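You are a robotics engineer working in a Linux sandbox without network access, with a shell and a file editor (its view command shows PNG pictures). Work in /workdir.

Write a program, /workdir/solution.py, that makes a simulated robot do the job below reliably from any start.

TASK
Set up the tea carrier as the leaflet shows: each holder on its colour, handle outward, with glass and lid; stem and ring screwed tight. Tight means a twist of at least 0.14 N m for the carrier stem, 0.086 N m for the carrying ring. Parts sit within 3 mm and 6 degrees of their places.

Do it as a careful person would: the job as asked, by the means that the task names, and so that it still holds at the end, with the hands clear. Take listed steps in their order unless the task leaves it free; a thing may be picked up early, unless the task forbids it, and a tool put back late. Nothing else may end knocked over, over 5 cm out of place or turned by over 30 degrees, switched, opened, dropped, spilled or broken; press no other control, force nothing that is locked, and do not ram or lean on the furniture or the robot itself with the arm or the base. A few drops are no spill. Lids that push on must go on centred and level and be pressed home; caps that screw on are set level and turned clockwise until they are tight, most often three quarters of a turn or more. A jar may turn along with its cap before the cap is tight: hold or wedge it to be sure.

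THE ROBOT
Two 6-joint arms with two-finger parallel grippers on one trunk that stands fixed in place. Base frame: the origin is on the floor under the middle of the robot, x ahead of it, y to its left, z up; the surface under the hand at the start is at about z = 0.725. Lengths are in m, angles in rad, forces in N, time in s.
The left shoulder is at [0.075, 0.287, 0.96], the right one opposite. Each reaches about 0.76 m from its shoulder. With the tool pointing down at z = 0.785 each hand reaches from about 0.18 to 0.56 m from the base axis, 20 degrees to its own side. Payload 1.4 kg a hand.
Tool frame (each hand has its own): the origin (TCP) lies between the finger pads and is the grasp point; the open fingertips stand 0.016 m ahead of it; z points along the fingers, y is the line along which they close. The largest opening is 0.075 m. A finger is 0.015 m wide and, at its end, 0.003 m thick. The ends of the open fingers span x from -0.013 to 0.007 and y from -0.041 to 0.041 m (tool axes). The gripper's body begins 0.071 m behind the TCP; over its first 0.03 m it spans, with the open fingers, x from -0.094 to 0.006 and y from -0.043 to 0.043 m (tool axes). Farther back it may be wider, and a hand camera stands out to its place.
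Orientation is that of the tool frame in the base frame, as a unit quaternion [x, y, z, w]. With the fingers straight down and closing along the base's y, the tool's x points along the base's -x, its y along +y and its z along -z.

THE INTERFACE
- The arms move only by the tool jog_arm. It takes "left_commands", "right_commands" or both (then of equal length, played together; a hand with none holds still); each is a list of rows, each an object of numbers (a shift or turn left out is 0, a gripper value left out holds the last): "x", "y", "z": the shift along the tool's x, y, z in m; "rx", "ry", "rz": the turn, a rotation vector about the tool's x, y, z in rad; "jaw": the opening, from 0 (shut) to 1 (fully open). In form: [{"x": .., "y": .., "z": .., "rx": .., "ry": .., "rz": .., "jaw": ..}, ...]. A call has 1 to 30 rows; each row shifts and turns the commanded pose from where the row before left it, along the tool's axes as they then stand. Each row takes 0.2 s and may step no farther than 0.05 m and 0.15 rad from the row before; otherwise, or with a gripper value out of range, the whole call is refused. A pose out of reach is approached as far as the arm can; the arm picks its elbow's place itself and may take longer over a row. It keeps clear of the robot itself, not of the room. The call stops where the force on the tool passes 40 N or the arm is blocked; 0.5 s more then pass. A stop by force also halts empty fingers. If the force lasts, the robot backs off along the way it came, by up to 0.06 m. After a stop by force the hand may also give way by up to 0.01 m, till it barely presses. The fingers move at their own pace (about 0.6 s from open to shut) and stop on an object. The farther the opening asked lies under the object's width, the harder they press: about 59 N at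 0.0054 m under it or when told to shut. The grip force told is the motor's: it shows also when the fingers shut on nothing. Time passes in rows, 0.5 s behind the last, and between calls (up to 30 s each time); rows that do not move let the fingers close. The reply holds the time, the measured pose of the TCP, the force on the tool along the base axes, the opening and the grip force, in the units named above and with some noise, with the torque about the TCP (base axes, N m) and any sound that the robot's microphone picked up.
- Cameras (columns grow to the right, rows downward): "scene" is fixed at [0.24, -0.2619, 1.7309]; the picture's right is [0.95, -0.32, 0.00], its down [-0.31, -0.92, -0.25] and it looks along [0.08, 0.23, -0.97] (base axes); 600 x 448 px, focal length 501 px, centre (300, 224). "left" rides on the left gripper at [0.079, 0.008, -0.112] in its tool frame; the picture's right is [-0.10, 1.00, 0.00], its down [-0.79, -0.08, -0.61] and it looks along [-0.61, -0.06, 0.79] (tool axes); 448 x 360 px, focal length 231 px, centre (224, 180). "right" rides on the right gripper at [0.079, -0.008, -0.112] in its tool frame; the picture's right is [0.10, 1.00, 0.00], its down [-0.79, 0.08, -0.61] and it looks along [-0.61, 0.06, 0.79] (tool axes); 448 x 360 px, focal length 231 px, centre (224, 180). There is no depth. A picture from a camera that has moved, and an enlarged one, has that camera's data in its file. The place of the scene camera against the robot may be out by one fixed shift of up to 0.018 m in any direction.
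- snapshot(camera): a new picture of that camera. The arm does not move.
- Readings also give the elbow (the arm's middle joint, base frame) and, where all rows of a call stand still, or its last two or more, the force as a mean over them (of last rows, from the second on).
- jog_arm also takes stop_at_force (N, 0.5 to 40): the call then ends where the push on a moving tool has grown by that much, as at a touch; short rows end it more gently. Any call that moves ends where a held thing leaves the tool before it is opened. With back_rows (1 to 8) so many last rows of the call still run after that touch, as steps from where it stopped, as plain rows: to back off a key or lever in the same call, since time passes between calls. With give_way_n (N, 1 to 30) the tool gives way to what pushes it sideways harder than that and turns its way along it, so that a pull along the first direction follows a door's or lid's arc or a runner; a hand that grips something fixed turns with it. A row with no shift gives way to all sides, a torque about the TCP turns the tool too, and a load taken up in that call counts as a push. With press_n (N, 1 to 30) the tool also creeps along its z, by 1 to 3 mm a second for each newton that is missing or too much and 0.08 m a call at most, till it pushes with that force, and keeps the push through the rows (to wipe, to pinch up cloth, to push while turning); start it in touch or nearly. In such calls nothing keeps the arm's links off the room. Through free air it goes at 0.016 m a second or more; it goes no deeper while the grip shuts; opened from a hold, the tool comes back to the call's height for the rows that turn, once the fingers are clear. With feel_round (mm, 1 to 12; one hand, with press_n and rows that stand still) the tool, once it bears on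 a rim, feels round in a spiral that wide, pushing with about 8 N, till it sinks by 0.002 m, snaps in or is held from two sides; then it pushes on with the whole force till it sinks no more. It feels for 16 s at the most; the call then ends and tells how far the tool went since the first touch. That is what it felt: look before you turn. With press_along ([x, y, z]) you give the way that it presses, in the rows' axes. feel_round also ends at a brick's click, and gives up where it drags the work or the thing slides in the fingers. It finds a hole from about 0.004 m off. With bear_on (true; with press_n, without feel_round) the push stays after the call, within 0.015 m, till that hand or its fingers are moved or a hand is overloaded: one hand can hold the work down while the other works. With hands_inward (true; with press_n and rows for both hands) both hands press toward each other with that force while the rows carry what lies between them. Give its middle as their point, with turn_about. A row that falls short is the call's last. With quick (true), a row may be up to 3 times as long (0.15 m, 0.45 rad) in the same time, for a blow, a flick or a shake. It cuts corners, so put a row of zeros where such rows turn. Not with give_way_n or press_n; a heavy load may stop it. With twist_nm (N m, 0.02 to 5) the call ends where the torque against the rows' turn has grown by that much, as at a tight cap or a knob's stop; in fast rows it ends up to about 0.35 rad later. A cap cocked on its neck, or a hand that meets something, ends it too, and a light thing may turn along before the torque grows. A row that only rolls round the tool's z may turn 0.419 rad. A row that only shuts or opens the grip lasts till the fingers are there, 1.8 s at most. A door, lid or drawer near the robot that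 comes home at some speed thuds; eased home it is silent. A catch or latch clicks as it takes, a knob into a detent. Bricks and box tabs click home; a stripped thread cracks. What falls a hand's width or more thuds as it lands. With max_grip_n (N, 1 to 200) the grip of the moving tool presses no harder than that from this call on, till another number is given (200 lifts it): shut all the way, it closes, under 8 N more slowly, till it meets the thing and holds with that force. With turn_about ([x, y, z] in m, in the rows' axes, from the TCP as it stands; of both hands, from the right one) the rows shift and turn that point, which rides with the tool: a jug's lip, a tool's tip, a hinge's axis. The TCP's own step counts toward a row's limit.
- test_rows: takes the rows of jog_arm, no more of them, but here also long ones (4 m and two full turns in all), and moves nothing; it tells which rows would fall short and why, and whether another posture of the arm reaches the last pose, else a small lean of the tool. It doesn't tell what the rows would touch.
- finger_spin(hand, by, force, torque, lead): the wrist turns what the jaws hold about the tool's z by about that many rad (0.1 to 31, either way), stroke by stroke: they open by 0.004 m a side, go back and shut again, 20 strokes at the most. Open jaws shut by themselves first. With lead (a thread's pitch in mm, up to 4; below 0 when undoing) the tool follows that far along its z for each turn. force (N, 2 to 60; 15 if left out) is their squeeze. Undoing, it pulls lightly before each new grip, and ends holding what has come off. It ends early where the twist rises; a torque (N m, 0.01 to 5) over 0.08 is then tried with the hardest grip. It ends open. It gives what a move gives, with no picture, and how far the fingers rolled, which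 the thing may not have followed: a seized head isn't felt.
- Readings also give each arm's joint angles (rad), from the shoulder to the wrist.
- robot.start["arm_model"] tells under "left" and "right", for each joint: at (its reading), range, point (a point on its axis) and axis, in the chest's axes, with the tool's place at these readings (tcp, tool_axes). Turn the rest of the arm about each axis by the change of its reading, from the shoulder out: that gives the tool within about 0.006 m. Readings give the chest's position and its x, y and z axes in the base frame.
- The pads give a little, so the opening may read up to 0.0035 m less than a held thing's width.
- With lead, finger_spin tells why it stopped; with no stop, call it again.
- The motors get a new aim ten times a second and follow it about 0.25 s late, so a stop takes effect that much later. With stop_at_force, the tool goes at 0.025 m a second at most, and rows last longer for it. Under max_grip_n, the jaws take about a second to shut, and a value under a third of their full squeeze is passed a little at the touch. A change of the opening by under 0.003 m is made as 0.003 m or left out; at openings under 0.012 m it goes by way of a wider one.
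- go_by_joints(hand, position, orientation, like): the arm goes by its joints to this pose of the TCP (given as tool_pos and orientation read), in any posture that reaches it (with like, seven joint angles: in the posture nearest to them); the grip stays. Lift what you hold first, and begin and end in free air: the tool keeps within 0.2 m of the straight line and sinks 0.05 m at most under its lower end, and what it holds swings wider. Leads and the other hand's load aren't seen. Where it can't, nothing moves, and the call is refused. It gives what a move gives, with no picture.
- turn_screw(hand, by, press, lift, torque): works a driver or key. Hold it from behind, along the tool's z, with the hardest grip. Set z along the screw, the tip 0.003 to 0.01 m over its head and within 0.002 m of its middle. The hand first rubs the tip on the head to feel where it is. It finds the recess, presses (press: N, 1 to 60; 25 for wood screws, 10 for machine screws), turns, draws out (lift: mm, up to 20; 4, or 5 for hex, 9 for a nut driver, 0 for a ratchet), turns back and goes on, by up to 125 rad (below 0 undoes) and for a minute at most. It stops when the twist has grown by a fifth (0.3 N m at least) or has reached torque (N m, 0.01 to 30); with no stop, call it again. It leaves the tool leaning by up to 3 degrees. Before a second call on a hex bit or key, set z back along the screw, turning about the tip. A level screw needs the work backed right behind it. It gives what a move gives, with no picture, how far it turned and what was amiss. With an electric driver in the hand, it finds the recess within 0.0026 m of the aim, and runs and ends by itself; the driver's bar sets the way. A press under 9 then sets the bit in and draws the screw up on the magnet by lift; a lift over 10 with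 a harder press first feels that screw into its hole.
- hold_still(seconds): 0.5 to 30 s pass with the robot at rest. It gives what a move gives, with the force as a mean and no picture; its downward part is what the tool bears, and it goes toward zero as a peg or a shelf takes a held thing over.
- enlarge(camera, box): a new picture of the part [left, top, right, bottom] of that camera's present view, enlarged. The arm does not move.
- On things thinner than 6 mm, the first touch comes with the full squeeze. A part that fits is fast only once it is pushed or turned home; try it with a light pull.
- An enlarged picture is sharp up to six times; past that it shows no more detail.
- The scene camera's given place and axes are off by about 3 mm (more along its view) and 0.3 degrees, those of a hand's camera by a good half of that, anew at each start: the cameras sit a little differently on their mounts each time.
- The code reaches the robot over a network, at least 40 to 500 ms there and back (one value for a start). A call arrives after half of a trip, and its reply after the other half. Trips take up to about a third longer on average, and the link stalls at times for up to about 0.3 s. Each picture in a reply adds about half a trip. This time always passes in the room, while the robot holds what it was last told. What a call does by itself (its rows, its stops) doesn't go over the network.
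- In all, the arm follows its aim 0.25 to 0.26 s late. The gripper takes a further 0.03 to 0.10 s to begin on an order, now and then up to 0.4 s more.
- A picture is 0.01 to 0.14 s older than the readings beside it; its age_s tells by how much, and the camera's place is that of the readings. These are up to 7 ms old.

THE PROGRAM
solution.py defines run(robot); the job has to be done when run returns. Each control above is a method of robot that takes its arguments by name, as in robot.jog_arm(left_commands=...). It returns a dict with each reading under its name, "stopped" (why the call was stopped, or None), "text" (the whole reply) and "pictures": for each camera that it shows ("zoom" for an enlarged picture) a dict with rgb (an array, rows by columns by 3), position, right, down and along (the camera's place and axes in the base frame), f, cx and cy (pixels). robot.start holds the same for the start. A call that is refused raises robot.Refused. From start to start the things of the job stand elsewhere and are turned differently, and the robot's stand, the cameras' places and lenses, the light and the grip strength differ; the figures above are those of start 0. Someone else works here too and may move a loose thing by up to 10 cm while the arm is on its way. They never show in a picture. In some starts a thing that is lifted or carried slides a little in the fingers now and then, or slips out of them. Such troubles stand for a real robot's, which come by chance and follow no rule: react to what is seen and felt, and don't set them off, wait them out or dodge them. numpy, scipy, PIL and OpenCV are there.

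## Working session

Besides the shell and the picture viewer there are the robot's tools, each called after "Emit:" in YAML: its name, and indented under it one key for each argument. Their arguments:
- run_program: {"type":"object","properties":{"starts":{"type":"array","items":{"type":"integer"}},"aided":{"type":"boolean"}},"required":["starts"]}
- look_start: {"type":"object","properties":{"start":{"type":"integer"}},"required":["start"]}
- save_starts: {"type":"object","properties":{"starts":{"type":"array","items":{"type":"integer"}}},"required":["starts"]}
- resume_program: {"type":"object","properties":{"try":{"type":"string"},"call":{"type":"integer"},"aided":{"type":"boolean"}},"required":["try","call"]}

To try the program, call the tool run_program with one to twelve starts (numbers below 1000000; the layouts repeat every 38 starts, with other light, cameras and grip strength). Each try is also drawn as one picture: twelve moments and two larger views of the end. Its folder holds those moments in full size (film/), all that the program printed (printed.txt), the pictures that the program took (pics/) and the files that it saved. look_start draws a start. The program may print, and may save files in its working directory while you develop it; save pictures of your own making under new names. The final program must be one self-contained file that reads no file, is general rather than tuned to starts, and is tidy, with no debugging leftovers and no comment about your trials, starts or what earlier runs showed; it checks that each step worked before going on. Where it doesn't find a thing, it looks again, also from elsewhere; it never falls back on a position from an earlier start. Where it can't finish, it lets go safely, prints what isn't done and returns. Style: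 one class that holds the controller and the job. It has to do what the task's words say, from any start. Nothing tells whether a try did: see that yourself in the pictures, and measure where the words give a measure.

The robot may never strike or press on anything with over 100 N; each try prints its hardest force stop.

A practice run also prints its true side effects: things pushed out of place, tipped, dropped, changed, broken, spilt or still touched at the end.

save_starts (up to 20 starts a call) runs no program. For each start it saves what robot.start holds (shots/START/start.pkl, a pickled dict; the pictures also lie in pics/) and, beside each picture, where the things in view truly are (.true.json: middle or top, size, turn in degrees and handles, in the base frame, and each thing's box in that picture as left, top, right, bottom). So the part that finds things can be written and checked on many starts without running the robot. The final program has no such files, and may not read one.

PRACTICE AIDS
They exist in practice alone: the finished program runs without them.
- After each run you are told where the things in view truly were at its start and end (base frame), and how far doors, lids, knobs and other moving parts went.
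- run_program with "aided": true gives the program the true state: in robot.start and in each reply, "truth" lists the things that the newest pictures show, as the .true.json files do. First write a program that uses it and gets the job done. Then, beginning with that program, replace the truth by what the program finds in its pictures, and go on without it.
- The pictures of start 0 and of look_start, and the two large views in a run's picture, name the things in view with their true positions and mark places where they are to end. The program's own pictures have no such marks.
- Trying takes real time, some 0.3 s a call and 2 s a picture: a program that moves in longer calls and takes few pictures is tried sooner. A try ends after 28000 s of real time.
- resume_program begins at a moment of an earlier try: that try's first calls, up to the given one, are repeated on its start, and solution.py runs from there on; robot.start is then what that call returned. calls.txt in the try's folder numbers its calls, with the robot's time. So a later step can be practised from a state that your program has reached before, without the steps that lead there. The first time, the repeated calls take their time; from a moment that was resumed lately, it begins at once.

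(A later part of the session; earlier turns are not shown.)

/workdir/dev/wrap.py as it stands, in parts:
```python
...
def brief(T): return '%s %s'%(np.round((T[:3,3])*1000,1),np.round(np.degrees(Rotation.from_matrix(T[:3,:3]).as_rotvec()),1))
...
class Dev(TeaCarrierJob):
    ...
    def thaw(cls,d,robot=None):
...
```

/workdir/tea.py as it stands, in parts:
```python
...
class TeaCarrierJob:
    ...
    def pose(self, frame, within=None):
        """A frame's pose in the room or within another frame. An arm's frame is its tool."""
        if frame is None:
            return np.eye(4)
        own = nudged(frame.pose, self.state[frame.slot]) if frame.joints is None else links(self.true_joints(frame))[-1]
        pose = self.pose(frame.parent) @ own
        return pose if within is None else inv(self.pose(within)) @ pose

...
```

```bash
cd /workdir; cat src/i_*.py src/z_*.py; cat dev/wrap.py dev/sol_dev.py dev/inj.py dev/build.py dev/up.py dev/mm.py
```

```text
    # ------------------------------------------------------------ the steps of the leaflet

    def judge(self, part):
        """Marks a part as done if it shows on its seat. After a few tries the whole tolerance is granted."""
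        pose = inv(part.seat) @ self.pose(part, self.tray)
        turn = change_between(np.eye(4), pose if part.kind == "holder" else aligned(pose[:3, 2]))[3:]
        misfit = max(norm(pose[:3, 3]) / (3 * MM), norm(turn) / (6 * DEGREE))
        part.found = part.support > 0
        part.done = part.found and (part.kind in THREADS or misfit < np.interp(part.tries, (2, 5), (0.6, 1)))
        self.say("JUDGED", part.name, part.done, round(part.support, 2), brief(pose), round(misfit, 2)) #DEV

    def carry_out(self, move):
        """Makes a planned move, unless a close look at the part calls for a new plan."""
        arm, part, grip = move.arm, move.part, GRIPS[move.part.kind]
        self.say("PLAN", part.name, arm.name, move.cost, "DRAG" if move.way is not None else move.spot is None, np.degrees(np.arccos(-(self.pose(part) @ move.grasp)[2, 2]))) #DEV
        if move.cost == np.inf:
            part.found = False
            raise RuntimeError("no hand can bring the %s to its place" % part.name)
        if not self.approach(arm, part, move.grasp, grip.wide if move.way is None else 0.0):
            return
        if move.way is not None:
            return self.drag(arm, part, move.grasp, move.way)
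        self.pick(arm, part, move.grasp)
        if move.spot is not None:
            return self.set_down(arm, part, move.spot @ move.turn)
        part.tries += 1
        if part.kind in THREADS:
            self.insert(arm, part, shift(THREADS[part.kind].start * UP) @ part.seat @ move.turn)
            self.screw(arm, part)
        else:
            self.insert(arm, part, part.seat @ move.turn)
            self.release(arm, self.tray, grip.loose)
            part.pose[2, 3] = part.seat[2, 3]
        self.rise(arm, RISE)
        view = self.view_of(arm, part)
        self.watch_tray(view)
        self.fit_turn(view, part, 30)
        self.judge(part)

    def inspect(self, parts):
        """Judges parts on the tray anew, from several sides."""
        supports = np.zeros(len(parts))
        for part in parts:
            self.loosen(part, spreads(1, 1, 1, 1))
        for view in self.views_round(moved(self.pose(self.tray), parts[0].seat[2, 3] * UP), 3):
            self.watch_tray(view)
            supports = np.maximum(supports, [part.support for part in parts])
            for part in parts:
                self.fit_turn(view, part, 30)
        for part, part.support in zip(parts, supports):
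            self.judge(part)

    def let_go(self):
        """Sets down what a hand still holds, and takes the hands up."""
        for arm in self.arms:
            part = arm.held
            if part:
                self.jog(arm, [], 0.0)
                if arm.opening < GRIPS[part.kind].width - 6 * MM:
                    self.reset(part, None, self.pose(part), np.zeros(6))
                    arm.held, part.found = None, False
            if not arm.parked and self.clearance(arm, self.true_joints(arm)[None], arm.opening, self.obstacles(), arm.held) < 0.03:
                self.jog(arm, self.line(arm, shift(RISE * UP) @ self.pose(arm)))
            if arm.held:
                spots = (self.free_spots(part)[:, None] @ spin(2, YAWS)).reshape(1, -1, 4, 4)
                tools = spots @ GRIPS[part.kind].rest @ self.pose(arm, part)
                costs = self.grasp_costs(arm, part, tools, GRIPS[part.kind].loose, RISE)
                self.set_down(arm, part, spots[0, np.argmin(costs + 10 * norm((spots - self.pose(part))[..., :2, 3], axis=-1))])

    def complete(self, parts):
        """Does one step of the leaflet and inspects it. After a mishap it lets go, looks anew and goes on."""
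        troubled = False
        for _ in range(4 * len(parts) + 12):
            todo = [part for part in parts if not part.done]
            try:
                if troubled:
                    self.let_go()
                    self.find_tray(self.arms[0])
                    troubled = False
                for part in self.parts:
                    if not part.found:
                        self.find(part)
                if todo:
                    astray = [part for part in todo if norm(self.pose(part, self.tray)[:2, 3]) < 0.12]
                    self.carry_out(self.plan(astray or todo))
                else:
                    self.inspect(parts)
                    if all(part.done for part in parts):
                        return
            except (RuntimeError, self.robot.Refused) as mishap:
                print("Mishap:", mishap)
                self.say("MISHAP", mishap) #DEV
                troubled = True
        raise LookupError("the step with the %s could not be finished" % parts[0].kind)

    def get_bearings(self):
        if self.tray.found: return #DEV
        for arm in self.arms:
            self.find_tray(arm)
            self.calibrate(arm)
        self.survey()

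    def work(self):
        self.get_bearings()
        for kind in SEAT_HEIGHTS:
            self.checkpoint(kind) #DEV
            if all(part.done for part in self.parts if part.kind == kind): continue #DEV
            self.complete([part for part in self.parts if part.kind == kind])

    def withdraw(self):
        self.let_go()
        for arm in self.arms:
            self.park(arm)

    def run(self):
        for phase in (self.work, self.withdraw):
            try:
                phase()
            except (RuntimeError, LookupError, self.robot.Refused) as mishap:
                print("Stopped:", mishap)
                self.say("STOPPED", traceback.format_exc()) #DEV
        print("Not done:", ", ".join(part.name for part in self.parts if not part.done) or "nothing")



def run(robot):
    TeaCarrierJob(robot).run()
"""Development wrapper: logs, overlays, checkpoints."""
import sys,pickle,time,os,traceback
sys.path[:0]=['/workdir']
import tea
from tea import *
np.set_printoptions(precision=2,suppress=True,linewidth=200)
class Counter:
    def __init__(s,robot,n=0): s.robot=robot;s.n=n;s.start=robot.start;s.Refused=robot.Refused
    def __getattr__(s,name):
        f=getattr(s.robot,name)
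        def call(**k):
            r=f(**k);s.n+=1;return r
        return call
def overlay(J,view,things,k=2):
    im=cv2.resize(view.rgb,None,fx=k,fy=k,interpolation=cv2.INTER_CUBIC)
    for th in things:
        tr=J.trace(view,th)
        if len(tr.points):
            for u in (project(view,moved(J.pose(th),tr.points))+.5)*k-.5:
                cv2.circle(im,tuple((u*16).round().astype(int)),12,(0,255,255) if th.support else (255,0,255),-1,cv2.LINE_AA,4)
    return im
def brief(T): return '%s %s'%(np.round((T[:3,3])*1000,1),np.round(np.degrees(Rotation.from_matrix(T[:3,:3]).as_rotvec()),1))
tea.brief=brief
class Dev(TeaCarrierJob):
    depth=0;n=0;keep=True
    def say(s,*a):
        with open('log.txt','a') as f: print('%d t%.0f'%(s.robot.n,s.reply['t']),*a,file=f)
    def make_view(s,arm,picture):
        v=super().make_view(arm,picture);v.rgb=np.asarray(picture['rgb']);v.picture={k:x for k,x in picture.items()};v.call=s.robot.n
        if s.keep:
            os.makedirs('views',exist_ok=True);pic=dict(v.picture);pic['rgb']=cv2.imencode('.png',v.rgb)[1]
            d=s.frozen();d['covariance']=d['covariance'].astype(np.float32)
            pickle.dump((d,s.arms.index(arm) if 0 else arm.name,pic),open('views/%04d.pkl'%v.call,'wb'))
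        return v
    def frozen(s):
        d={k:v for k,v in s.__dict__.items() if k not in('robot','views')};d['reply']={k:v for k,v in s.reply.items() if k not in('pictures','truth','arm_model')};return d
    def match(s,view,things,*a,**k):
        if s.depth: return super().match(view,things,*a,**k)
        pre=[s.pose(t,view.arm.camera) for t in things];s.depth=1
        try: seen=super().match(view,things,*a,**k)
        finally: s.depth=0
        s.say('match',view.call,' '.join('%s:%.2f %s'%(t.kind,t.support,np.round(view.pose[:3,:3]@(s.pose(t,view.arm.camera)-p)[:3,3]*1000,1)) for t,p in zip(things,pre)))
        if s.keep:
            os.makedirs('over',exist_ok=True);im=overlay(s,view,things);cv2.imwrite('over/%04d.jpg'%view.call,im[...,::-1],[1,85])
        return seen
    def follow(s,view,things,frame,spread,*aa):
        pre=[s.pose(t,view.arm.camera) for t in things];s.depth=1;log=[];m=s.match
        def spy(*a,**k):
            s.depth+=1;r=m(*a,**k);s.depth-=1
            if s.depth==1: log.append(round(sum(t.support*len(t.points) for t in r)))
            return r
        s.match=spy;t0=time.process_time()
        try: seen=super().follow(view,things,frame,spread,*aa)
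        finally: s.depth=0;del s.match
        s.say('follow',view.call,log,'%.1fs'%(time.process_time()-t0),' '.join('%s:%.2f %s'%(t.kind,t.support,np.round(view.pose[:3,:3]@(s.pose(t,view.arm.camera)-p)[:3,3]*1000,1)) for t,p in zip(things,pre) if t.support or len(things)==1))
        if s.keep:
            view.drawn=getattr(view,'drawn',[])+list(things)
            os.makedirs('over',exist_ok=True);im=overlay(s,view,view.drawn);cv2.imwrite('over/%04d.jpg'%view.call,im[...,::-1],[1,85])
        return seen
    def checkpoint(s,name):
        d=s.frozen();d['calls']=s.robot.n;pickle.dump(d,open('cp_%s.pkl'%name,'wb'));s.say('CHECKPOINT',name)
    @classmethod
    def thaw(cls,d,robot=None):
        if isinstance(d,str):
            f=d;d=pickle.load(open(d,'rb'))
            if isinstance(d,tuple): d=d[0];d['calls']=int(f[-8:-4])
        J=cls.__new__(cls);J.__dict__.update(d);J.covariance=J.covariance.astype(float);J.random=np.random.default_rng(0)
        J.robot=Counter(robot,d['calls']) if robot else Item(n=0)
        if robot and 'left_tool_pos' in robot.start: J.note(robot.start)
        if not robot: J.keep=False;J.say=lambda *a:print(*a)
        for t in J.things: t.tries=getattr(t,"tries",0)
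        return J
def load_view(path,cls=Dev):
    d,name,pic=pickle.load(open(path,'rb'));J=cls.thaw(d);pic['rgb']=cv2.imdecode(pic['rgb'],1)
    return J,J.make_view([a for a in J.arms if a.name==name][0],pic)

import sys
sys.path.insert(0,'/workdir/dev')
from wrap import *
def run(robot):
    J=Dev(Counter(robot));t0=time.time()
    try: J.run()
    except Exception: J.say(traceback.format_exc());print(traceback.format_exc()[-400:])
    print('real %.0f cpu %.0f calls %d'%(time.time()-t0,time.process_time(),J.robot.n))
from wrap import *
def guarded(J,f,n=4):
    for _ in range(n):
        try:
            if f(): return
        except (RuntimeError,J.robot.Refused) as e: J.say('MISHAP',e);J.let_go()
def take(J,part):
    def f():
        if not part.found: J.find(part)
        m=min(J.moves(part,False)+J.moves(part,True),key=lambda m:m.cost)
        if J.approach(m.arm,part,m.grasp,GRIPS[part.kind].wide): J.pick(m.arm,part,m.grasp);return True
    guarded(J,f);return [a for a in J.arms if a.held][0]
def spill(J,part,lean,height=.03,where=None):
    "dev only: let a held part fall, leaning"
    arm=take(J,part);g=GRIPS[part.kind];spots=J.free_spots(part) if where is None else where[None]
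    C=(spots[:,None,None]@spin(2,YAWS)[:,None]@spin(1,np.array([-lean,lean])*DEGREE)@g.rest@inv(aligned(UP))).reshape(-1,4,4)
    grasp=J.pose(arm,part);C=C@spin(2,np.pi/2-bearing(grasp[:3,1]))
    C[:,2,3]+=spots[0,2,3]+height-moved(C,surface_points(SOLIDS[part.kind]))[...,2].min(-1)
    c=J.grasp_costs(arm,part,(C@grasp)[None],g.wide,RISE)[0];c=c+5*norm(C[:,:2,3]-[.42,0],axis=1)-40*np.minimum(distance_to(J.obstacles(part),C[:,None,:3,3]*[1,1,0]+[0,0,TABLE+.01],.1)[:,0],.1)*(where is None)
    J.say('SPILL',part.name,c.min(),brief(C[c.argmin()]));J.travel(arm,J.true_joints(arm,C[c.argmin()]@grasp));J.jog(arm,[],WIDEST,still=5);J.let_go()
def upright(J,part):
    def f():
        if not part.found: J.find(part)
        ms=J.moves(part,True);m=min(ms,key=lambda m:m.cost)
        if m.cost>25 and part.kind in DRAG_HEIGHTS: m=min(ms+J.drags(part),key=lambda m:m.cost)
        P=J.pose(part);J.carry_out(m)
        return m.way is None and part.found and norm((J.pose(part)-P)[:2,3])>.025
    guarded(J,f,6);J.say('UPRIGHT',part.name,part.found,brief(J.pose(part)))
def test(J,s):
    J.get_bearings();J.checkpoint('holder');K=lambda k:[p for p in J.parts if p.kind==k];near=lambda k,n=0:sorted(K(k),key=lambda p:norm(J.pose(p)[:2,3]-[.36,0]))[n]
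    if s in(12,15,4): J.complete(K('holder'))
    if s==19: upright(J,max(K('lid'),key=lambda p:J.pose(p)[0,3]))
    if s==8: upright(J,J.ring)
    if s==16:
        for n,l in((0,50),(1,0)): p=near('glass',n);spill(J,p,l,.02 if l else .07);upright(J,p)
    if s==17:
        p=near('holder');spill(J,p,65,.01);J.checkpoint('spilt');upright(J,p)
        p=near('holder',1);spill(J,p,0,.06,J.pose(J.tray)@shift((.05,.03,0)));upright(J,p)
    if s==18:
        p=near('lid');spill(J,p,0,.07,J.pose(J.tray)@shift((.09,.03,0)));upright(J,p)
        p=near('lid',1);spill(J,p,10,.08);upright(J,p)
    if s==0: spill(J,J.stem,0,.04);J.checkpoint('spilt');J.complete([J.stem])
    if s==1:
        for k in('bowl','cover','ring'): p=K(k)[0];spill(J,p,0,.07,J.pose(J.tray)@shift((-.1,.0,0)) if k!='bowl' else None);upright(J,p)
import glob,re
s=''.join(open(f).read() for f in sorted(glob.glob('/workdir/src/*.py')))
open('/workdir/tea.py','w').write(s)
c=''.join(l for l in s.splitlines(True) if not l.rstrip().endswith('#DEV'))
assert 'DEV' not in c and 'self.say' not in c
compile(c,'clean','exec');open('/workdir/clean.py','w').write(c)
"upper-case log lines"
import sys,glob,re
for run in sorted(glob.glob('/workdir/runs/%s*'%sys.argv[1].replace('_','_start')),key=lambda r:int(r.split('start')[-1])):
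    print('==',run[14:])
    for l in open(run+'/log.txt'):
        l=re.sub(r'(\.\d\d)\d+',r'\1',re.sub(' +',' ',l.strip()).replace('[ ','[').replace(' ]',']')).replace(' for the','').replace(' place','');w=l.split()
        if len(w)>2 and w[2].isupper() and w[2] not in sys.argv[2:]+['CHECKPOINT','STROKE']: print(w[0],' '.join(w[2:])[:150])
"montage over runs: cols scale RUN:call ..."
import sys,glob,os
sys.path.insert(0,'/workdir/dev')
from wrap import *
from lib import montage
ims=[];lab=[]
for a in sys.argv[3:]:
    r,n=a.split(':');run=glob.glob('/workdir/runs/%s'%r.replace('_','_start'))[0];raw=n.startswith('r');n=n.lstrip('r');lo,hi=(n.split('-')*2)[:2]
    for n in range(int(lo),int(hi)+1):
        f='%s/over/%04d.jpg'%(run,n);g='%s/views/%04d.pkl'%(run,n)
        if os.path.exists(f) and not raw: ims.append(cv2.imread(f)[...,::-1])
        elif os.path.exists(g): ims.append(cv2.resize(cv2.imdecode(pickle.load(open(g,'rb'))[2]['rgb'],1),None,fx=2,fy=2,interpolation=cv2.INTER_CUBIC))
        else: continue
        lab.append('%s:%d'%(r,n))
montage(ims,'/workdir/dev/m.png',int(sys.argv[1]),float(sys.argv[2])/2,lab)
```

```bash
cd /workdir/dev; ls ../runs | tail -22; python up.py 027_4 JUDGED | cut -c1-170 | head -50; python up.py 027_16 | cut -c1-170 | head -30; python up.py 027_17 | cut -c1-170| head -40; python up.py 027_0 | cut -c1-170 | head -30
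```

```text
025_start3
025_start4
026_start10
026_start11
026_start13
026_start14
026_start15
026_start5
026_start6
026_start7
026_start8
026_start9
027_start0
027_start1
027_start12
027_start15
027_start16
027_start17
027_start18
027_start19
027_start4
027_start8
== 027_start4
88 PLAN holder white left 2.54 True 4.99
112 PLAN holder green right 2.70 True 0.0
141 PLAN holder yellow right 2.76 True 15.00
157 MISHAP the right arm was stopped: stopped in row 5 (right hand): the held thing left the tool; the commanded pose is now the measured one
171 SOUGHT holder yellow True 0.89 [279.1 189.2 725.] [0. 0. -6.]
171 PLAN holder blue right 2.94 True 25.00
197 PLAN holder red left 3.05 True 0.0
201 MISHAP the holder red is not where it was
213 SOUGHT holder red True 0.89 [446. 63. 725.] [0. 0. 24.]
213 PLAN holder red left 3.21 True 0.0
236 PLAN holder yellow right 3.45 True 25.00
255 MISHAP the right arm was stopped: stopped in row 5 (right hand): the held thing left the tool; the commanded pose is now the measured one
270 FALLEN holder yellow [264.3 168.8 808.3] [-127.1 -3.2 118.2] 0.46 0.0
270 SOUGHT holder yellow False 0.0 [307.7 161.8 820.6] [-1.3 0.1 -13.2]
278 FALLEN holder yellow [187.6 148.3 758.8] [19.4 78.2 21.8] 0.42 0.0
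278 SOUGHT holder yellow False 0.0 [307.7 161.8 820.6] [-1.3 0.1 -13.2]
278 ROUTE 21 0.01 0.01
281 ROUTE 37 0.01 0.01
285 ROUTE 24 0.01 0.01
288 FALLEN holder yellow [199.4 195.7 760.7] [0.9 85.9 2.3] 0.43 0.0
288 SOUGHT holder yellow False 0.0 [307.7 161.8 820.6] [-1.3 0.1 -13.2]
297 FALLEN holder yellow [411.7 -0.2 747.1] [51.1 109.6 -119.1] 0.25 0.0
297 SOUGHT holder yellow False 0.0 [307.7 161.8 820.6] [-1.3 0.1 -13.2]
306 FALLEN holder yellow [435.7 289.4 758.3] [-64.7 71.8 73.2] 0.37 0.0
306 SOUGHT holder yellow False 0.0 [307.7 161.8 820.6] [-1.3 0.1 -13.2]
315 FALLEN holder yellow [182.4 -25. 758.9] [21.2 68.4 23.9] 0.34 0.0
315 SOUGHT holder yellow False 0.0 [307.7 161.8 820.6] [-1.3 0.1 -13.2]
324 FALLEN holder yellow [370.2 -169.4 729.4] [-0.1 -0.1 -160.4] 0.25 0.0
324 SOUGHT holder yellow False 0.0 [307.7 161.8 820.6] [-1.3 0.1 -13.2]
333 FALLEN holder yellow [572.9 89.8 746.3] [54.6 88.9 -62.] 0.44 0.0
333 SOUGHT holder yellow False 0.0 [307.7 161.8 820.6] [-1.3 0.1 -13.2]
341 FALLEN holder yellow [239.4 408.1 810.6] [0.2 92. -0.2] 0.28 0.0
341 SOUGHT holder yellow False 0.0 [307.7 161.8 820.6] [-1.3 0.1 -13.2]
349 FALLEN holder yellow [657.2 298. 782.7] [-73.3 53.7 33.4] 0.52 0.0
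349 SOUGHT holder yellow True 0.0 [657.2 298. 782.7] [-73.3 53.7 33.4]
349 PLAN holder yellow left 42.84 DRAG 35.00
352 MISHAP the holder yellow is not where it was
362 FALLEN holder yellow [757.8 188.9 766.9] [-0.3 30.2 -3.] 0.44 0.0
362 SOUGHT holder yellow False 0.0 [649.2 288.8 778.9] [-77.7 61.4 29.]
370 FALLEN holder yellow [639. 299.6 787.2] [-87.2 36.2 20.2] 0.49 0.0
370 SOUGHT holder yellow True 0.0 [639. 299.6 787.2] [-87.2 36.2 20.2]
370 PLAN holder yellow left 43.13 DRAG 35.00
373 PLAN holder yellow left 43.03 DRAG 35.00
376 PLAN holder yellow left 24.93 DRAG 45.0
378 MISHAP the holder yellow is not where it was
388 FALLEN holder yellow [652.6 316.3 753.] [-59.4 72.5 47.7] 0.42 0.0
388 SOUGHT holder yellow False 0.0 [651. 293.8 788.4] [-84.6 31.3 29.3]
396 FALLEN holder yellow [647.2 334.3 779.4] [85. 35.7 -51.6] 0.38 0.0
396 SOUGHT holder yellow False 0.0 [651. 293.8 788.4] [-84.6 31.3 29.3]
== 027_start16
97 SPILL glass green -1.01 [320. -225. 761.] [-50. 23.3 83.6]
109 FALLEN glass green [274.5 -213.5 735.9] [-55.3 19.7 -8.4] 0.25 0.0
109 SOUGHT glass green False 0.0 [321.9 -225.5 763.1] [-50.1 23.1 83.6]
109 ROUTE 18 0.01 0.01
112 ROUTE 27 0.01 0.01
117 ROUTE 31 0.01 0.01
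120 SOUGHT glass green True 0.64 [230. -221. 725.] [0. 0. 0.]
120 FALLEN glass blue [248.4 -285.7 756.3] [-3.7 -94.9 4.2] 0.24 0.0
120 SOUGHT glass blue False 0.0 [229. -219. 725.] [0. 0. 0.]
120 PLAN glass green right 4.02 False 0.0
138 UPRIGHT glass green True [319.4 -259.8 725.] [-0.1 0. -10.]
141 ROUTE 20 0.02 0.01
144 ROUTE 36 0.02 0.01
147 ROUTE 45 0.04 0.01
150 FALLEN glass blue [231.3 -176. 739.5] [-55.5 42. 0.6] 0.27 0.0
150 SOUGHT glass blue False 0.0 [229. -219. 725.] [0. 0. 0.]
150 ROUTE 37 0.01 0.01
153 ROUTE 23 0.02 0.01
157 ROUTE 24 0.01 0.01
160 FALLEN glass blue [248.4 -287.8 756.4] [-2.2 -95. 2.5] 0.24 0.0
160 SOUGHT glass blue False 0.0 [229. -219. 725.] [0. 0. 0.]
168 FALLEN glass blue [270.3 -110.8 768.7] [2.2 -6.2 -8.4] 0.23 0.0
168 SOUGHT glass blue False 0.0 [229. -219. 725.] [0. 0. 0.]
176 FALLEN stem [458. -310. 730.7] [0. 0. -2.] 0.73 0.48
176 SOUGHT stem True 0.48 [458. -310. 730.7] [0. 0. -2.]
176 FALLEN glass blue [482.1 -234.6 756.6] [-40.9 91.2 -7.] 0.28 0.0
176 SOUGHT glass blue False 0.0 [229. -219. 725.] [0. 0. 0.]
185 FALLEN glass blue [331.4 -82.9 784.4] [-25.4 -7.5 -10.1] 0.26 0.0
185 SOUGHT glass blue False 0.0 [229. -219. 725.] [0. 0. 0.]
== 027_start17
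97 SPILL holder red inf [285. -155. 768.7] [91.9 -8.4 -144.2]
97 ROUTE 20 -0.03 -0.03
112 FALLEN holder red [396.1 -125.1 725.9] [13.2 -3.5 -3.6] 0.26 0.0
112 SOUGHT holder red False 0.0 [332.9 -133.3 915.8] [97.6 2.8 -137.8]
121 FALLEN holder red [184.8 -144.5 758.] [0.5 68. -7.7] 0.28 0.0
121 SOUGHT holder red False 0.0 [332.9 -133.3 915.8] [97.6 2.8 -137.8]
130 FALLEN holder red [455.2 -39.3 752.2] [-70. 86.4 48.5] 0.34 0.0
130 SOUGHT holder red False 0.0 [332.9 -133.3 915.8] [97.6 2.8 -137.8]
132 ROUTE 41 0.01 0.01
137 ROUTE 23 0.01 0.01
140 FALLEN holder red [205.4 -231. 840.7] [4. 92. -0.7] 0.36 0.0
140 SOUGHT holder red False 0.0 [332.9 -133.3 915.8] [97.6 2.8 -137.8]
140 FALLEN glass yellow [264. -337.3 726.4] [-2. -0.1 -4.] 0.6 0.61
140 SOUGHT glass yellow True 0.61 [264. -336. 725.] [0. 0. 0.]
148 FALLEN holder red [448. -315.3 742.] [86.2 32.6 -74.1] 0.38 0.0
148 SOUGHT holder red False 0.0 [332.9 -133.3 915.8] [97.6 2.8 -137.8]
148 FALLEN stem [448. -318. 730.7] [0. 0. -1.] 0.74 0.56
148 SOUGHT stem True 0.56 [448. -318. 730.7] [0. 0. -1.]
158 FALLEN holder red [191.8 138. 781.8] [-4. 76.9 -5.1] 0.41 0.0
158 SOUGHT holder red False 0.0 [332.9 -133.3 915.8] [97.6 2.8 -137.8]
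167 FALLEN holder red [385.2 37.2 753.2] [16.8 97.1 -68.7] 0.29 0.0
167 SOUGHT holder red False 0.0 [332.9 -133.3 915.8] [97.6 2.8 -137.8]
176 FALLEN holder red [614.5 -59.4 746.2] [3.7 46.9 19.5] 0.48 0.0
176 SOUGHT holder red True 0.0 [614.5 -59.4 746.2] [3.7 46.9 19.5]
176 PLAN holder red left inf False 85.93
176 MISHAP no hand can bring the holder red to its
184 FALLEN holder red [611.7 -46.4 742.4] [-0.5 43.4 7.6] 0.53 0.0
184 SOUGHT holder red True 0.0 [611.7 -46.4 742.4] [-0.5 43.4 7.6]
184 PLAN holder red left inf False 83.30
184 MISHAP no hand can bring the holder red to its
192 FALLEN holder red [612.9 -42. 739.6] [-4.3 43.8 2.9] 0.49 0.0
192 SOUGHT holder red True 0.0 [612.9 -42. 739.6] [-4.3 43.8 2.9]
192 PLAN holder red left inf False 83.89
192 MISHAP no hand can bring the holder red to its
200 FALLEN holder red [604.2 28.6 742.4] [2.9 43.3 19.2] 0.49 0.0
200 SOUGHT holder red True 0.0 [604.2 28.6 742.4] [2.9 43.3 19.2]
200 PLAN holder red left inf False 82.39
200 MISHAP no hand can bring the holder red to its
209 FALLEN holder red [615.5 -60.3 739.4] [-16.1 40.7 -33.4] 0.44 0.0
== 027_start0
98 SPILL stem -0.97 [460. -155. 765.] [0. 0. -50.1]
113 FALLEN stem [459.6 -145.6 730.8] [0. -2. 2.] 0.26 0.0
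113 SOUGHT stem False 0.0 [460.4 -155.6 774.4] [0.1 -0.3 -50.]
126 FALLEN stem [436. 16.5 724.5] [12.4 -22.2 11.4] 0.23 0.0
126 SOUGHT stem False 0.0 [460.4 -155.6 774.4] [0.1 -0.3 -50.]
138 FALLEN stem [413.4 -270.4 736.8] [1.1 -2.2 -0.9] 0.26 0.0
138 SOUGHT stem False 0.0 [460.4 -155.6 774.4] [0.1 -0.3 -50.]
138 SOUGHT glass red True 0.64 [367. -216. 725.] [0. 0. 0.]
150 FALLEN stem [619.2 -255. 765.4] [-93.9 5.5 2.4] 0.34 0.0
150 SOUGHT stem False 0.0 [460.4 -155.6 774.4] [0.1 -0.3 -50.]
150 FALLEN glass yellow [552. -120. 726.4] [0. 0. -6.] 0.65 0.61
150 SOUGHT glass yellow True 0.61 [552. -120. 726.4] [0. 0. -6.]
162 FALLEN stem [639.4 -186.7 735.8] [-13.7 -36.2 -9.6] 0.36 0.0
162 SOUGHT stem False 0.0 [460.4 -155.6 774.4] [0.1 -0.3 -50.]
174 FALLEN stem [240. -88. 724.7] [0. 0. 7.] 0.23 0.0
174 SOUGHT stem False 0.0 [460.4 -155.6 774.4] [0.1 -0.3 -50.]
178 ROUTE 34 0.02 0.01
185 ROUTE 28 0.01 0.01
188 FALLEN lid yellow [249.8 -255.6 725.3] [2.2 0.9 1.1] 0.51 0.0
188 SOUGHT lid yellow True 0.0 [249.8 -255.6 725.3] [2.2 0.9 1.1]
188 FALLEN stem [269.4 -265.3 719.2] [-0.3 -6. -11.] 0.25 0.0
188 SOUGHT stem False 0.0 [460.4 -155.6 774.4] [0.1 -0.3 -50.]
188 FALLEN glass green [266. -188. 723.4] [0. 0. -6.] 0.54 0.45
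188 SOUGHT glass green True 0.45 [266. -188. 723.4] [0. 0. -6.]
188 FALLEN glass white [270. -346. 726.4] [0. 0. 0.] 0.42 0.0
188 SOUGHT glass white False 0.0 [268. -348. 725.] [0. 0. 0.]
198 FALLEN stem [527.1 38.6 725.4] [1.6 -34. -4.] 0.17 0.0
198 SOUGHT stem False 0.0 [460.4 -155.6 774.4] [0.1 -0.3 -50.]
198 FALLEN glass white [364.7 -9.6 749.6] [-45.3 61.1 11.4] 0.25 0.0
```

```bash
cd /workdir/dev; grep -n -E "^(14[0-9]|15[0-9]|23[0-9]|24[0-9]|25[0-9]|26[0-2]) " ../runs/027_start4/log.txt | cut -d: -f2- | cut -c1-190; sed -n '152,160p;250,258p' ../runs/027_start4/calls.txt | cut -c1-300; ls ../runs/027_start4 ../runs/027_start4/film
```

```text
141 t304 follow 141 [465, 500] 0.1s tray:0.65 [ 0.4 -0.6  0.2] holder:0.60 [-0.4 -0.4  0.3]
141 t304 JUDGED holder for the green place True 0.6 [-0.1  0.5  0. ] [ 0.  -0.  -0.2] 0.17
141 t304 PLAN holder for the yellow place right 2.76391597824298 True 15.000000000000018
145 t318 follow 145 [270, 245, 223, 114, 246] 0.2s holder:0.60 [-0.1  0.5  0.3]
147 t321   miss [ 3.92 -0.42 -0.05 -0.39 -0.26 -0.74]
148 t323   miss [-1.81 -0.81 -1.68 -0.06  0.01 -0.14]
149 t326   miss [-1.22  0.81  1.47  0.17 -0.03  0.11]
150 t328   miss [-1.77  0.55  1.2   0.24  0.05  0.4 ]
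151 t331   miss [-0.35 -0.2   0.49 -0.2  -0.3  -0.18]
152 t331 follow 152 [246, 229, 86, 0, 118] 0.2s holder:0.55 [-0.2  0.2  0.1]
153 t333   at [ 1.74  0.    1.55  0.17 -0.33 -0.42]
154 t335   opening 0.0475 24.0
156 t337 follow 156 [188, 189, 133, 215, 103] 0.2s holder:0.60 [-0.2 -0.3  0.1]
157 t340 MISHAP the right arm was stopped: stopped in row 5 (right hand): the held thing left the tool; the commanded pose is now the measured one
230 t511   miss [-0.75 -0.25  0.19 -0.12  0.02  0.01]
231 t514   miss [ 0.51  0.27  1.15 -0.16 -0.21 -0.1 ]
232 t515   sink -0.004 [ 0.78  0.26 -0.39 -0.23 -0.03  0.21] [-1.3, 1.5, 1.0]
236 t520 follow 236 [603, 612] 0.2s tray:0.75 [0.3 0.1 0.3] holder:0.60 [-0.8 -0.5 -0.2]
236 t520 JUDGED holder for the red place True 0.6 [ 0.3  0.3 -0.4] [ 0.  -0.1  0.2] 0.21
236 t520 PLAN holder for the yellow place right 3.4597814918768064 True 25.000000000000004
242 t540 follow 242 [213, 214, 192, 210, 215] 0.2s holder:0.48 [-0.6 -0.1  0.3]
244 t543   miss [ 0.99 -1.08 -1.44 -0.42 -0.01 -0.75]
245 t546   miss [-1.75 -0.83 -1.11 -0.38  0.04 -0.14]
246 t548   miss [-1.06  1.35  1.36  0.03 -0.17 -0.13]
247 t551   miss [-2.14  0.53 -0.29  0.07  0.02  0.48]
248 t553   miss [-1.   -0.78 -2.33  0.06  0.08  0.2 ]
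249 t556   miss [ 1.31  0.51  1.02  0.23 -0.    0.15]
250 t556 follow 250 [255, 241, 216, 235, 218] 0.2s holder:0.59 [-0.2  0.1  0.2]
251 t558   at [-0.98 -0.36 -1.46 -0.05 -0.18 -0.16]
252 t560   opening 0.0472 25.0
254 t562 follow 254 [150, 178, 0, 173, 145] 0.2s holder:0.60 [ 0.4 -0.5  0.4]
254 t562   turned holder for the yellow place 1 0.48 0.43
255 t564 MISHAP the right arm was stopped: stopped in row 5 (right hand): the held thing left the tool; the commanded pose is now the measured one
261 t582 follow 261 [762, 762, 762, 762, 760, 762, 762, 762, 761, 762, 762, 762, 762, 762] 0.8s tray:0.74 [-1.1  0.4 -0.7]
152 330.7 s enlarge
153 333.4 s jog_arm
154 335.0 s jog_arm
155 337.1 s jog_arm
156 337.2 s enlarge
157 339.8 s jog_arm
158 340.6 s jog_arm
159 347.3 s jog_arm
160 348.6 s jog_arm
250 555.9 s enlarge
251 558.2 s jog_arm
252 559.9 s jog_arm
253 562.0 s jog_arm
254 562.1 s enlarge
255 564.4 s jog_arm
256 565.3 s jog_arm
257 572.0 s jog_arm
258 573.7 s jog_arm
../runs/027_start4:
calls.txt
cp_holder.pkl
film
film.png
log.txt
over
pics
printed.txt
solution.py
views

../runs/027_start4/film:
00_0s.png
01_62s.png
02_111s.png
03_197s.png
04_315s.png
05_488s.png
06_672s.png
07_971s.png
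08_1252s.png
09_1578s.png
10_1860s.png
11_2269s.png
```

View /workdir/runs/027_start4/film.png

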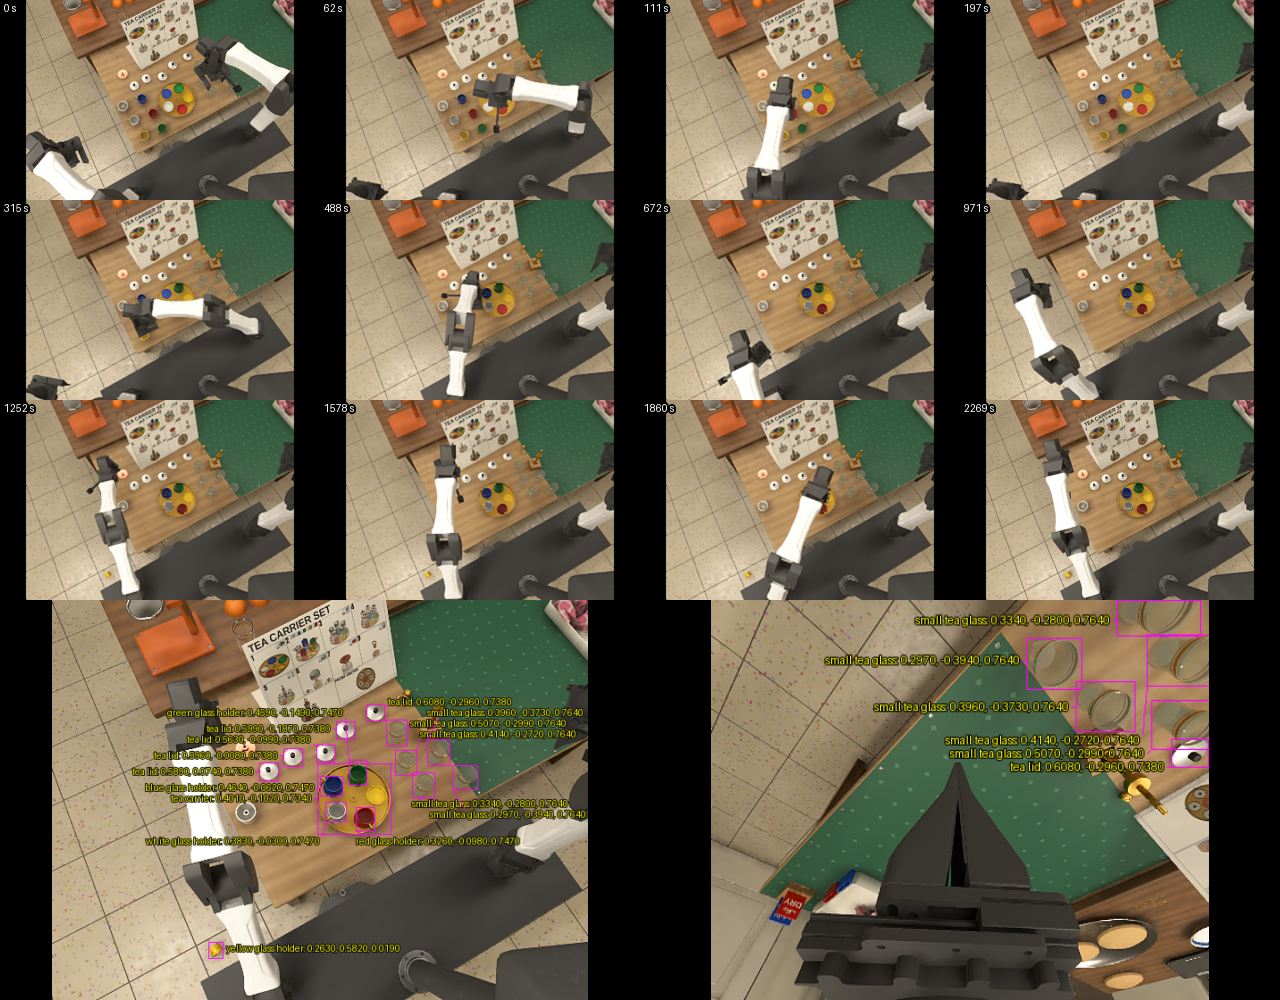

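```bash
cd /workdir/dev; grep -H -E "left the tool|does not show in the hand|not where it was" ../runs/02[5-7]*/log.txt | grep MISHAP | sed -e 's/.*runs.//' -e 's/.log.txt//' -e 's/(right hand).*//;s/(left hand).*//' | cut -c1-110; for r in ../runs/025*; do echo $r $(tail -1 $r/log.txt | cut -c1-80); done; python mm.py 4 0.6 027_16:r98-120
```

```text
025_start1:415 t773 MISHAP the glass for the green place is not where it was
025_start2:976 t1775 MISHAP the tray is not where it was
025_start3:612 t1124 MISHAP the lid for the red place is not where it was
025_start4:99 t199 MISHAP the left arm was stopped: stopped in row 14 
025_start4:249 t483 MISHAP the holder for the white place is not where it was
025_start4:307 t576 MISHAP the holder for the white place is not where it was
026_start10:308 t584 MISHAP the glass for the green place is not where it was
026_start10:449 t836 MISHAP the glass for the white place is not where it was
026_start11:416 t830 MISHAP the lid for the green place is not where it was
026_start13:140 t266 MISHAP the holder for the white place is not where it was
026_start13:205 t370 MISHAP the left arm was stopped: stopped in row 7 
026_start13:505 t926 MISHAP the lid for the red place is not where it was
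026_start14:140 t279 MISHAP the holder for the blue place is not where it was
026_start14:424 t830 MISHAP the right arm was stopped: stopped in row 6 
026_start15:99 t184 MISHAP the right arm was stopped: stopped in row 9 
026_start15:230 t426 MISHAP the holder for the green place is not where it was
026_start5:631 t1173 MISHAP the cover is not where it was
026_start6:679 t1347 MISHAP the right arm was stopped: stopped in row 7 
026_start7:90 t205 MISHAP the holder for the white place is not where it was
027_start15:123 t256 MISHAP the left arm was stopped: stopped in row 6 
027_start15:143 t299 MISHAP the left arm was stopped: stopped in row 7 
027_start16:346 t1192 MISHAP the glass for the blue place is not where it was
027_start17:263 t943 MISHAP the left arm was stopped: stopped in row 7 
027_start17:293 t1061 MISHAP the holder for the blue place is not where it was
027_start17:314 t1138 MISHAP the holder for the blue place is not where it was
027_start17:335 t1216 MISHAP the holder for the blue place is not where it was
027_start4:157 t340 MISHAP the right arm was stopped: stopped in row 5 
027_start4:201 t445 MISHAP the holder for the red place is not where it was
027_start4:255 t564 MISHAP the right arm was stopped: stopped in row 5 
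027_start4:352 t1015 MISHAP the holder for the yellow place is not where it was
027_start4:378 t1130 MISHAP the holder for the yellow place is not where it was
027_start4:412 t1280 MISHAP the holder for the yellow place is not where it was
027_start4:425 t1331 MISHAP the holder for the yellow place is not where it was
027_start4:481 t1614 MISHAP the holder for the yellow place is not where it was
027_start4:537 t1854 MISHAP the holder for the yellow place is not where it was
027_start4:549 t1911 MISHAP the holder for the yellow place is not where it was
027_start4:571 t2016 MISHAP the holder for the yellow place is not where it was
027_start4:592 t2108 MISHAP the holder for the yellow place is not where it was
027_start4:612 t2201 MISHAP the holder for the yellow place is not where it was
../runs/025_start1 565 t1037 follow 565 [206, 193] 0.1s glass:0.29 [5. 0.6 0.8]
../runs/025_start2 983 t1784 match 983 tray:0.00 [0. 0. 0.]
../runs/025_start3 712 t1295 follow 712 [141, 142] 0.0s lid:0.62 [ 0. -0.5 -0.3]
../runs/025_start4 307 t576 MISHAP the holder for the white place is not where it was
```

View /workdir/dev/m.png

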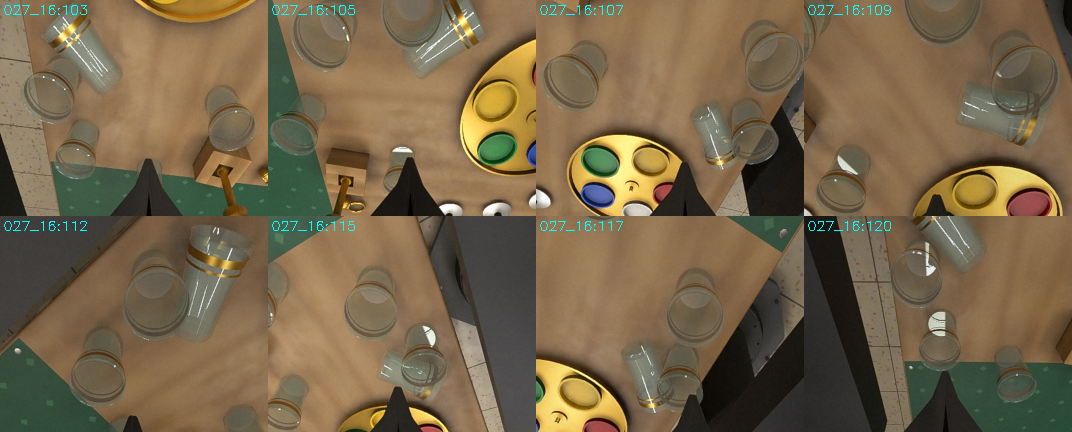

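```bash
cd /workdir/dev; for r in 025_start4 026_start13 026_start14 026_start15 026_start6 027_start15 027_start17; do echo == $r; grep -E "PLAN|MISHAP|SOUGHT|FALLEN|FOUND|LOST" ../runs/$r/log.txt | grep -B1 -A2 "left the tool" | sed -e 's/(.* hand).*//' | cut -c1-150; done; cat > t24.py <<'E'
from wrap import *
import glob
for r,c in (('025_start4',99),('026_start13',205),('026_start14',424),('026_start15',99),('026_start6',679),('027_start15',123),('027_start15',143),('027_start17',263),('027_start4',157),('027_start4',255)):
    fs=sorted(glob.glob('../runs/%s/views/*.pkl'%r));a=[f for f in fs if int(f[-8:-4])<c][-1];b=[f for f in fs if int(f[-8:-4])>c][0]
    try:
        J=Dev.thaw(a);K=Dev.thaw(b)
    except Exception as e: print(r,e);continue
    arm=[x for x in J.arms if x.held][0];i=[k for k,p in enumerate(J.parts) if p is arm.held][0]
    print(r,c,arm.held.kind,'lifted',brief(J.pose(arm.held)),'tilt',np.degrees(np.arccos(-J.pose(arm)[2,2])).round(),'lost',brief(K.pose(K.parts[i])))
E
python t24.py
```

```text
== 025_start4
88 t154 PLAN holder for the white place left 2.5061329623753235 True 0.0
99 t199 MISHAP the left arm was stopped: stopped in row 14 
150 t267 PLAN holder for the yellow place right 2.536627618889671 True 4.999999999999992
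175 t334 PLAN holder for the green place right 2.699879318553243 True 0.0
== 026_start13
195 t337 PLAN holder for the white place left 2.508912006333091 True 0.0
205 t370 MISHAP the left arm was stopped: stopped in row 7 
263 t443 PLAN holder for the white place left 2.5088970614978616 True 0.0
288 t502 PLAN holder for the yellow place left 2.7649331515991107 True 4.999999999999992
== 026_start14
413 t804 PLAN lid for the white place right 1.5599675454211983 True 15.000000000000018
424 t830 MISHAP the right arm was stopped: stopped in row 6 
484 t916 PLAN lid for the blue place right 1.4368237295444743 True 10.000000000000012
505 t961 PLAN lid for the green place right 1.5388475668815982 True 15.000000000000018
== 026_start15
87 t144 PLAN holder for the green place right 2.421795621420678 True 0.0
99 t184 MISHAP the right arm was stopped: stopped in row 9 
156 t269 PLAN holder for the blue place left 2.756555942176534 True 0.0
182 t335 PLAN holder for the red place left 3.0018031860179346 True 0.0
== 026_start6
665 t1283 PLAN ring right 5.97141550727256 False 20.00000000000001
679 t1347 MISHAP the right arm was stopped: stopped in row 7 
740 t1437 PLAN ring right 6.331389554714681 False 25.000000000000018
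753 t1495 MISHAP the right hand does not get to its place
== 027_start15
112 t225 PLAN holder for the red place left 3.004050675533115 True 0.0
123 t256 MISHAP the left arm was stopped: stopped in row 6 
134 t280 SOUGHT holder for the red place True 0.9 [351.4  78.1 725. ] [ 0.  0. 54.]
134 t280 PLAN holder for the red place left 2.950040075836454 True 0.0
143 t299 MISHAP the left arm was stopped: stopped in row 7 
155 t320 SOUGHT holder for the red place True 0.85 [346.4  42.  725. ] [ 0.  0. 30.]
155 t320 PLAN holder for the white place left 3.0371195063676133 True 4.999999999999992
== 027_start17
252 t891 MISHAP no hand can bring the holder for the red place to its place
263 t943 MISHAP the left arm was stopped: stopped in row 7 
273 t958 SOUGHT holder for the red place True 0.64 [491.2  87.3 725. ] [ 0.  0. 90.]
273 t958 FALLEN holder for the blue place [567.8 130.2 751.8] [93.  48.5  0.4] 0.45 0.0
025_start4 99 holder lifted [396.4 155.3 766.5] [ 0.5  0.7 57.8] tilt 1.0 lost [0. 0. 0.] [0. 0. 0.]Traceback (most recent call last):
  File "/workdir/dev/t24.py", line 8, in <module>
    arm=[x for x in J.arms if x.held][0];i=[k for k,p in enumerate(J.parts) if p is arm.held][0]
        ~~~~~~~~~~~~~~~~~~~~~~~~~~~~~^^^
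IndexError: list index out of range
```

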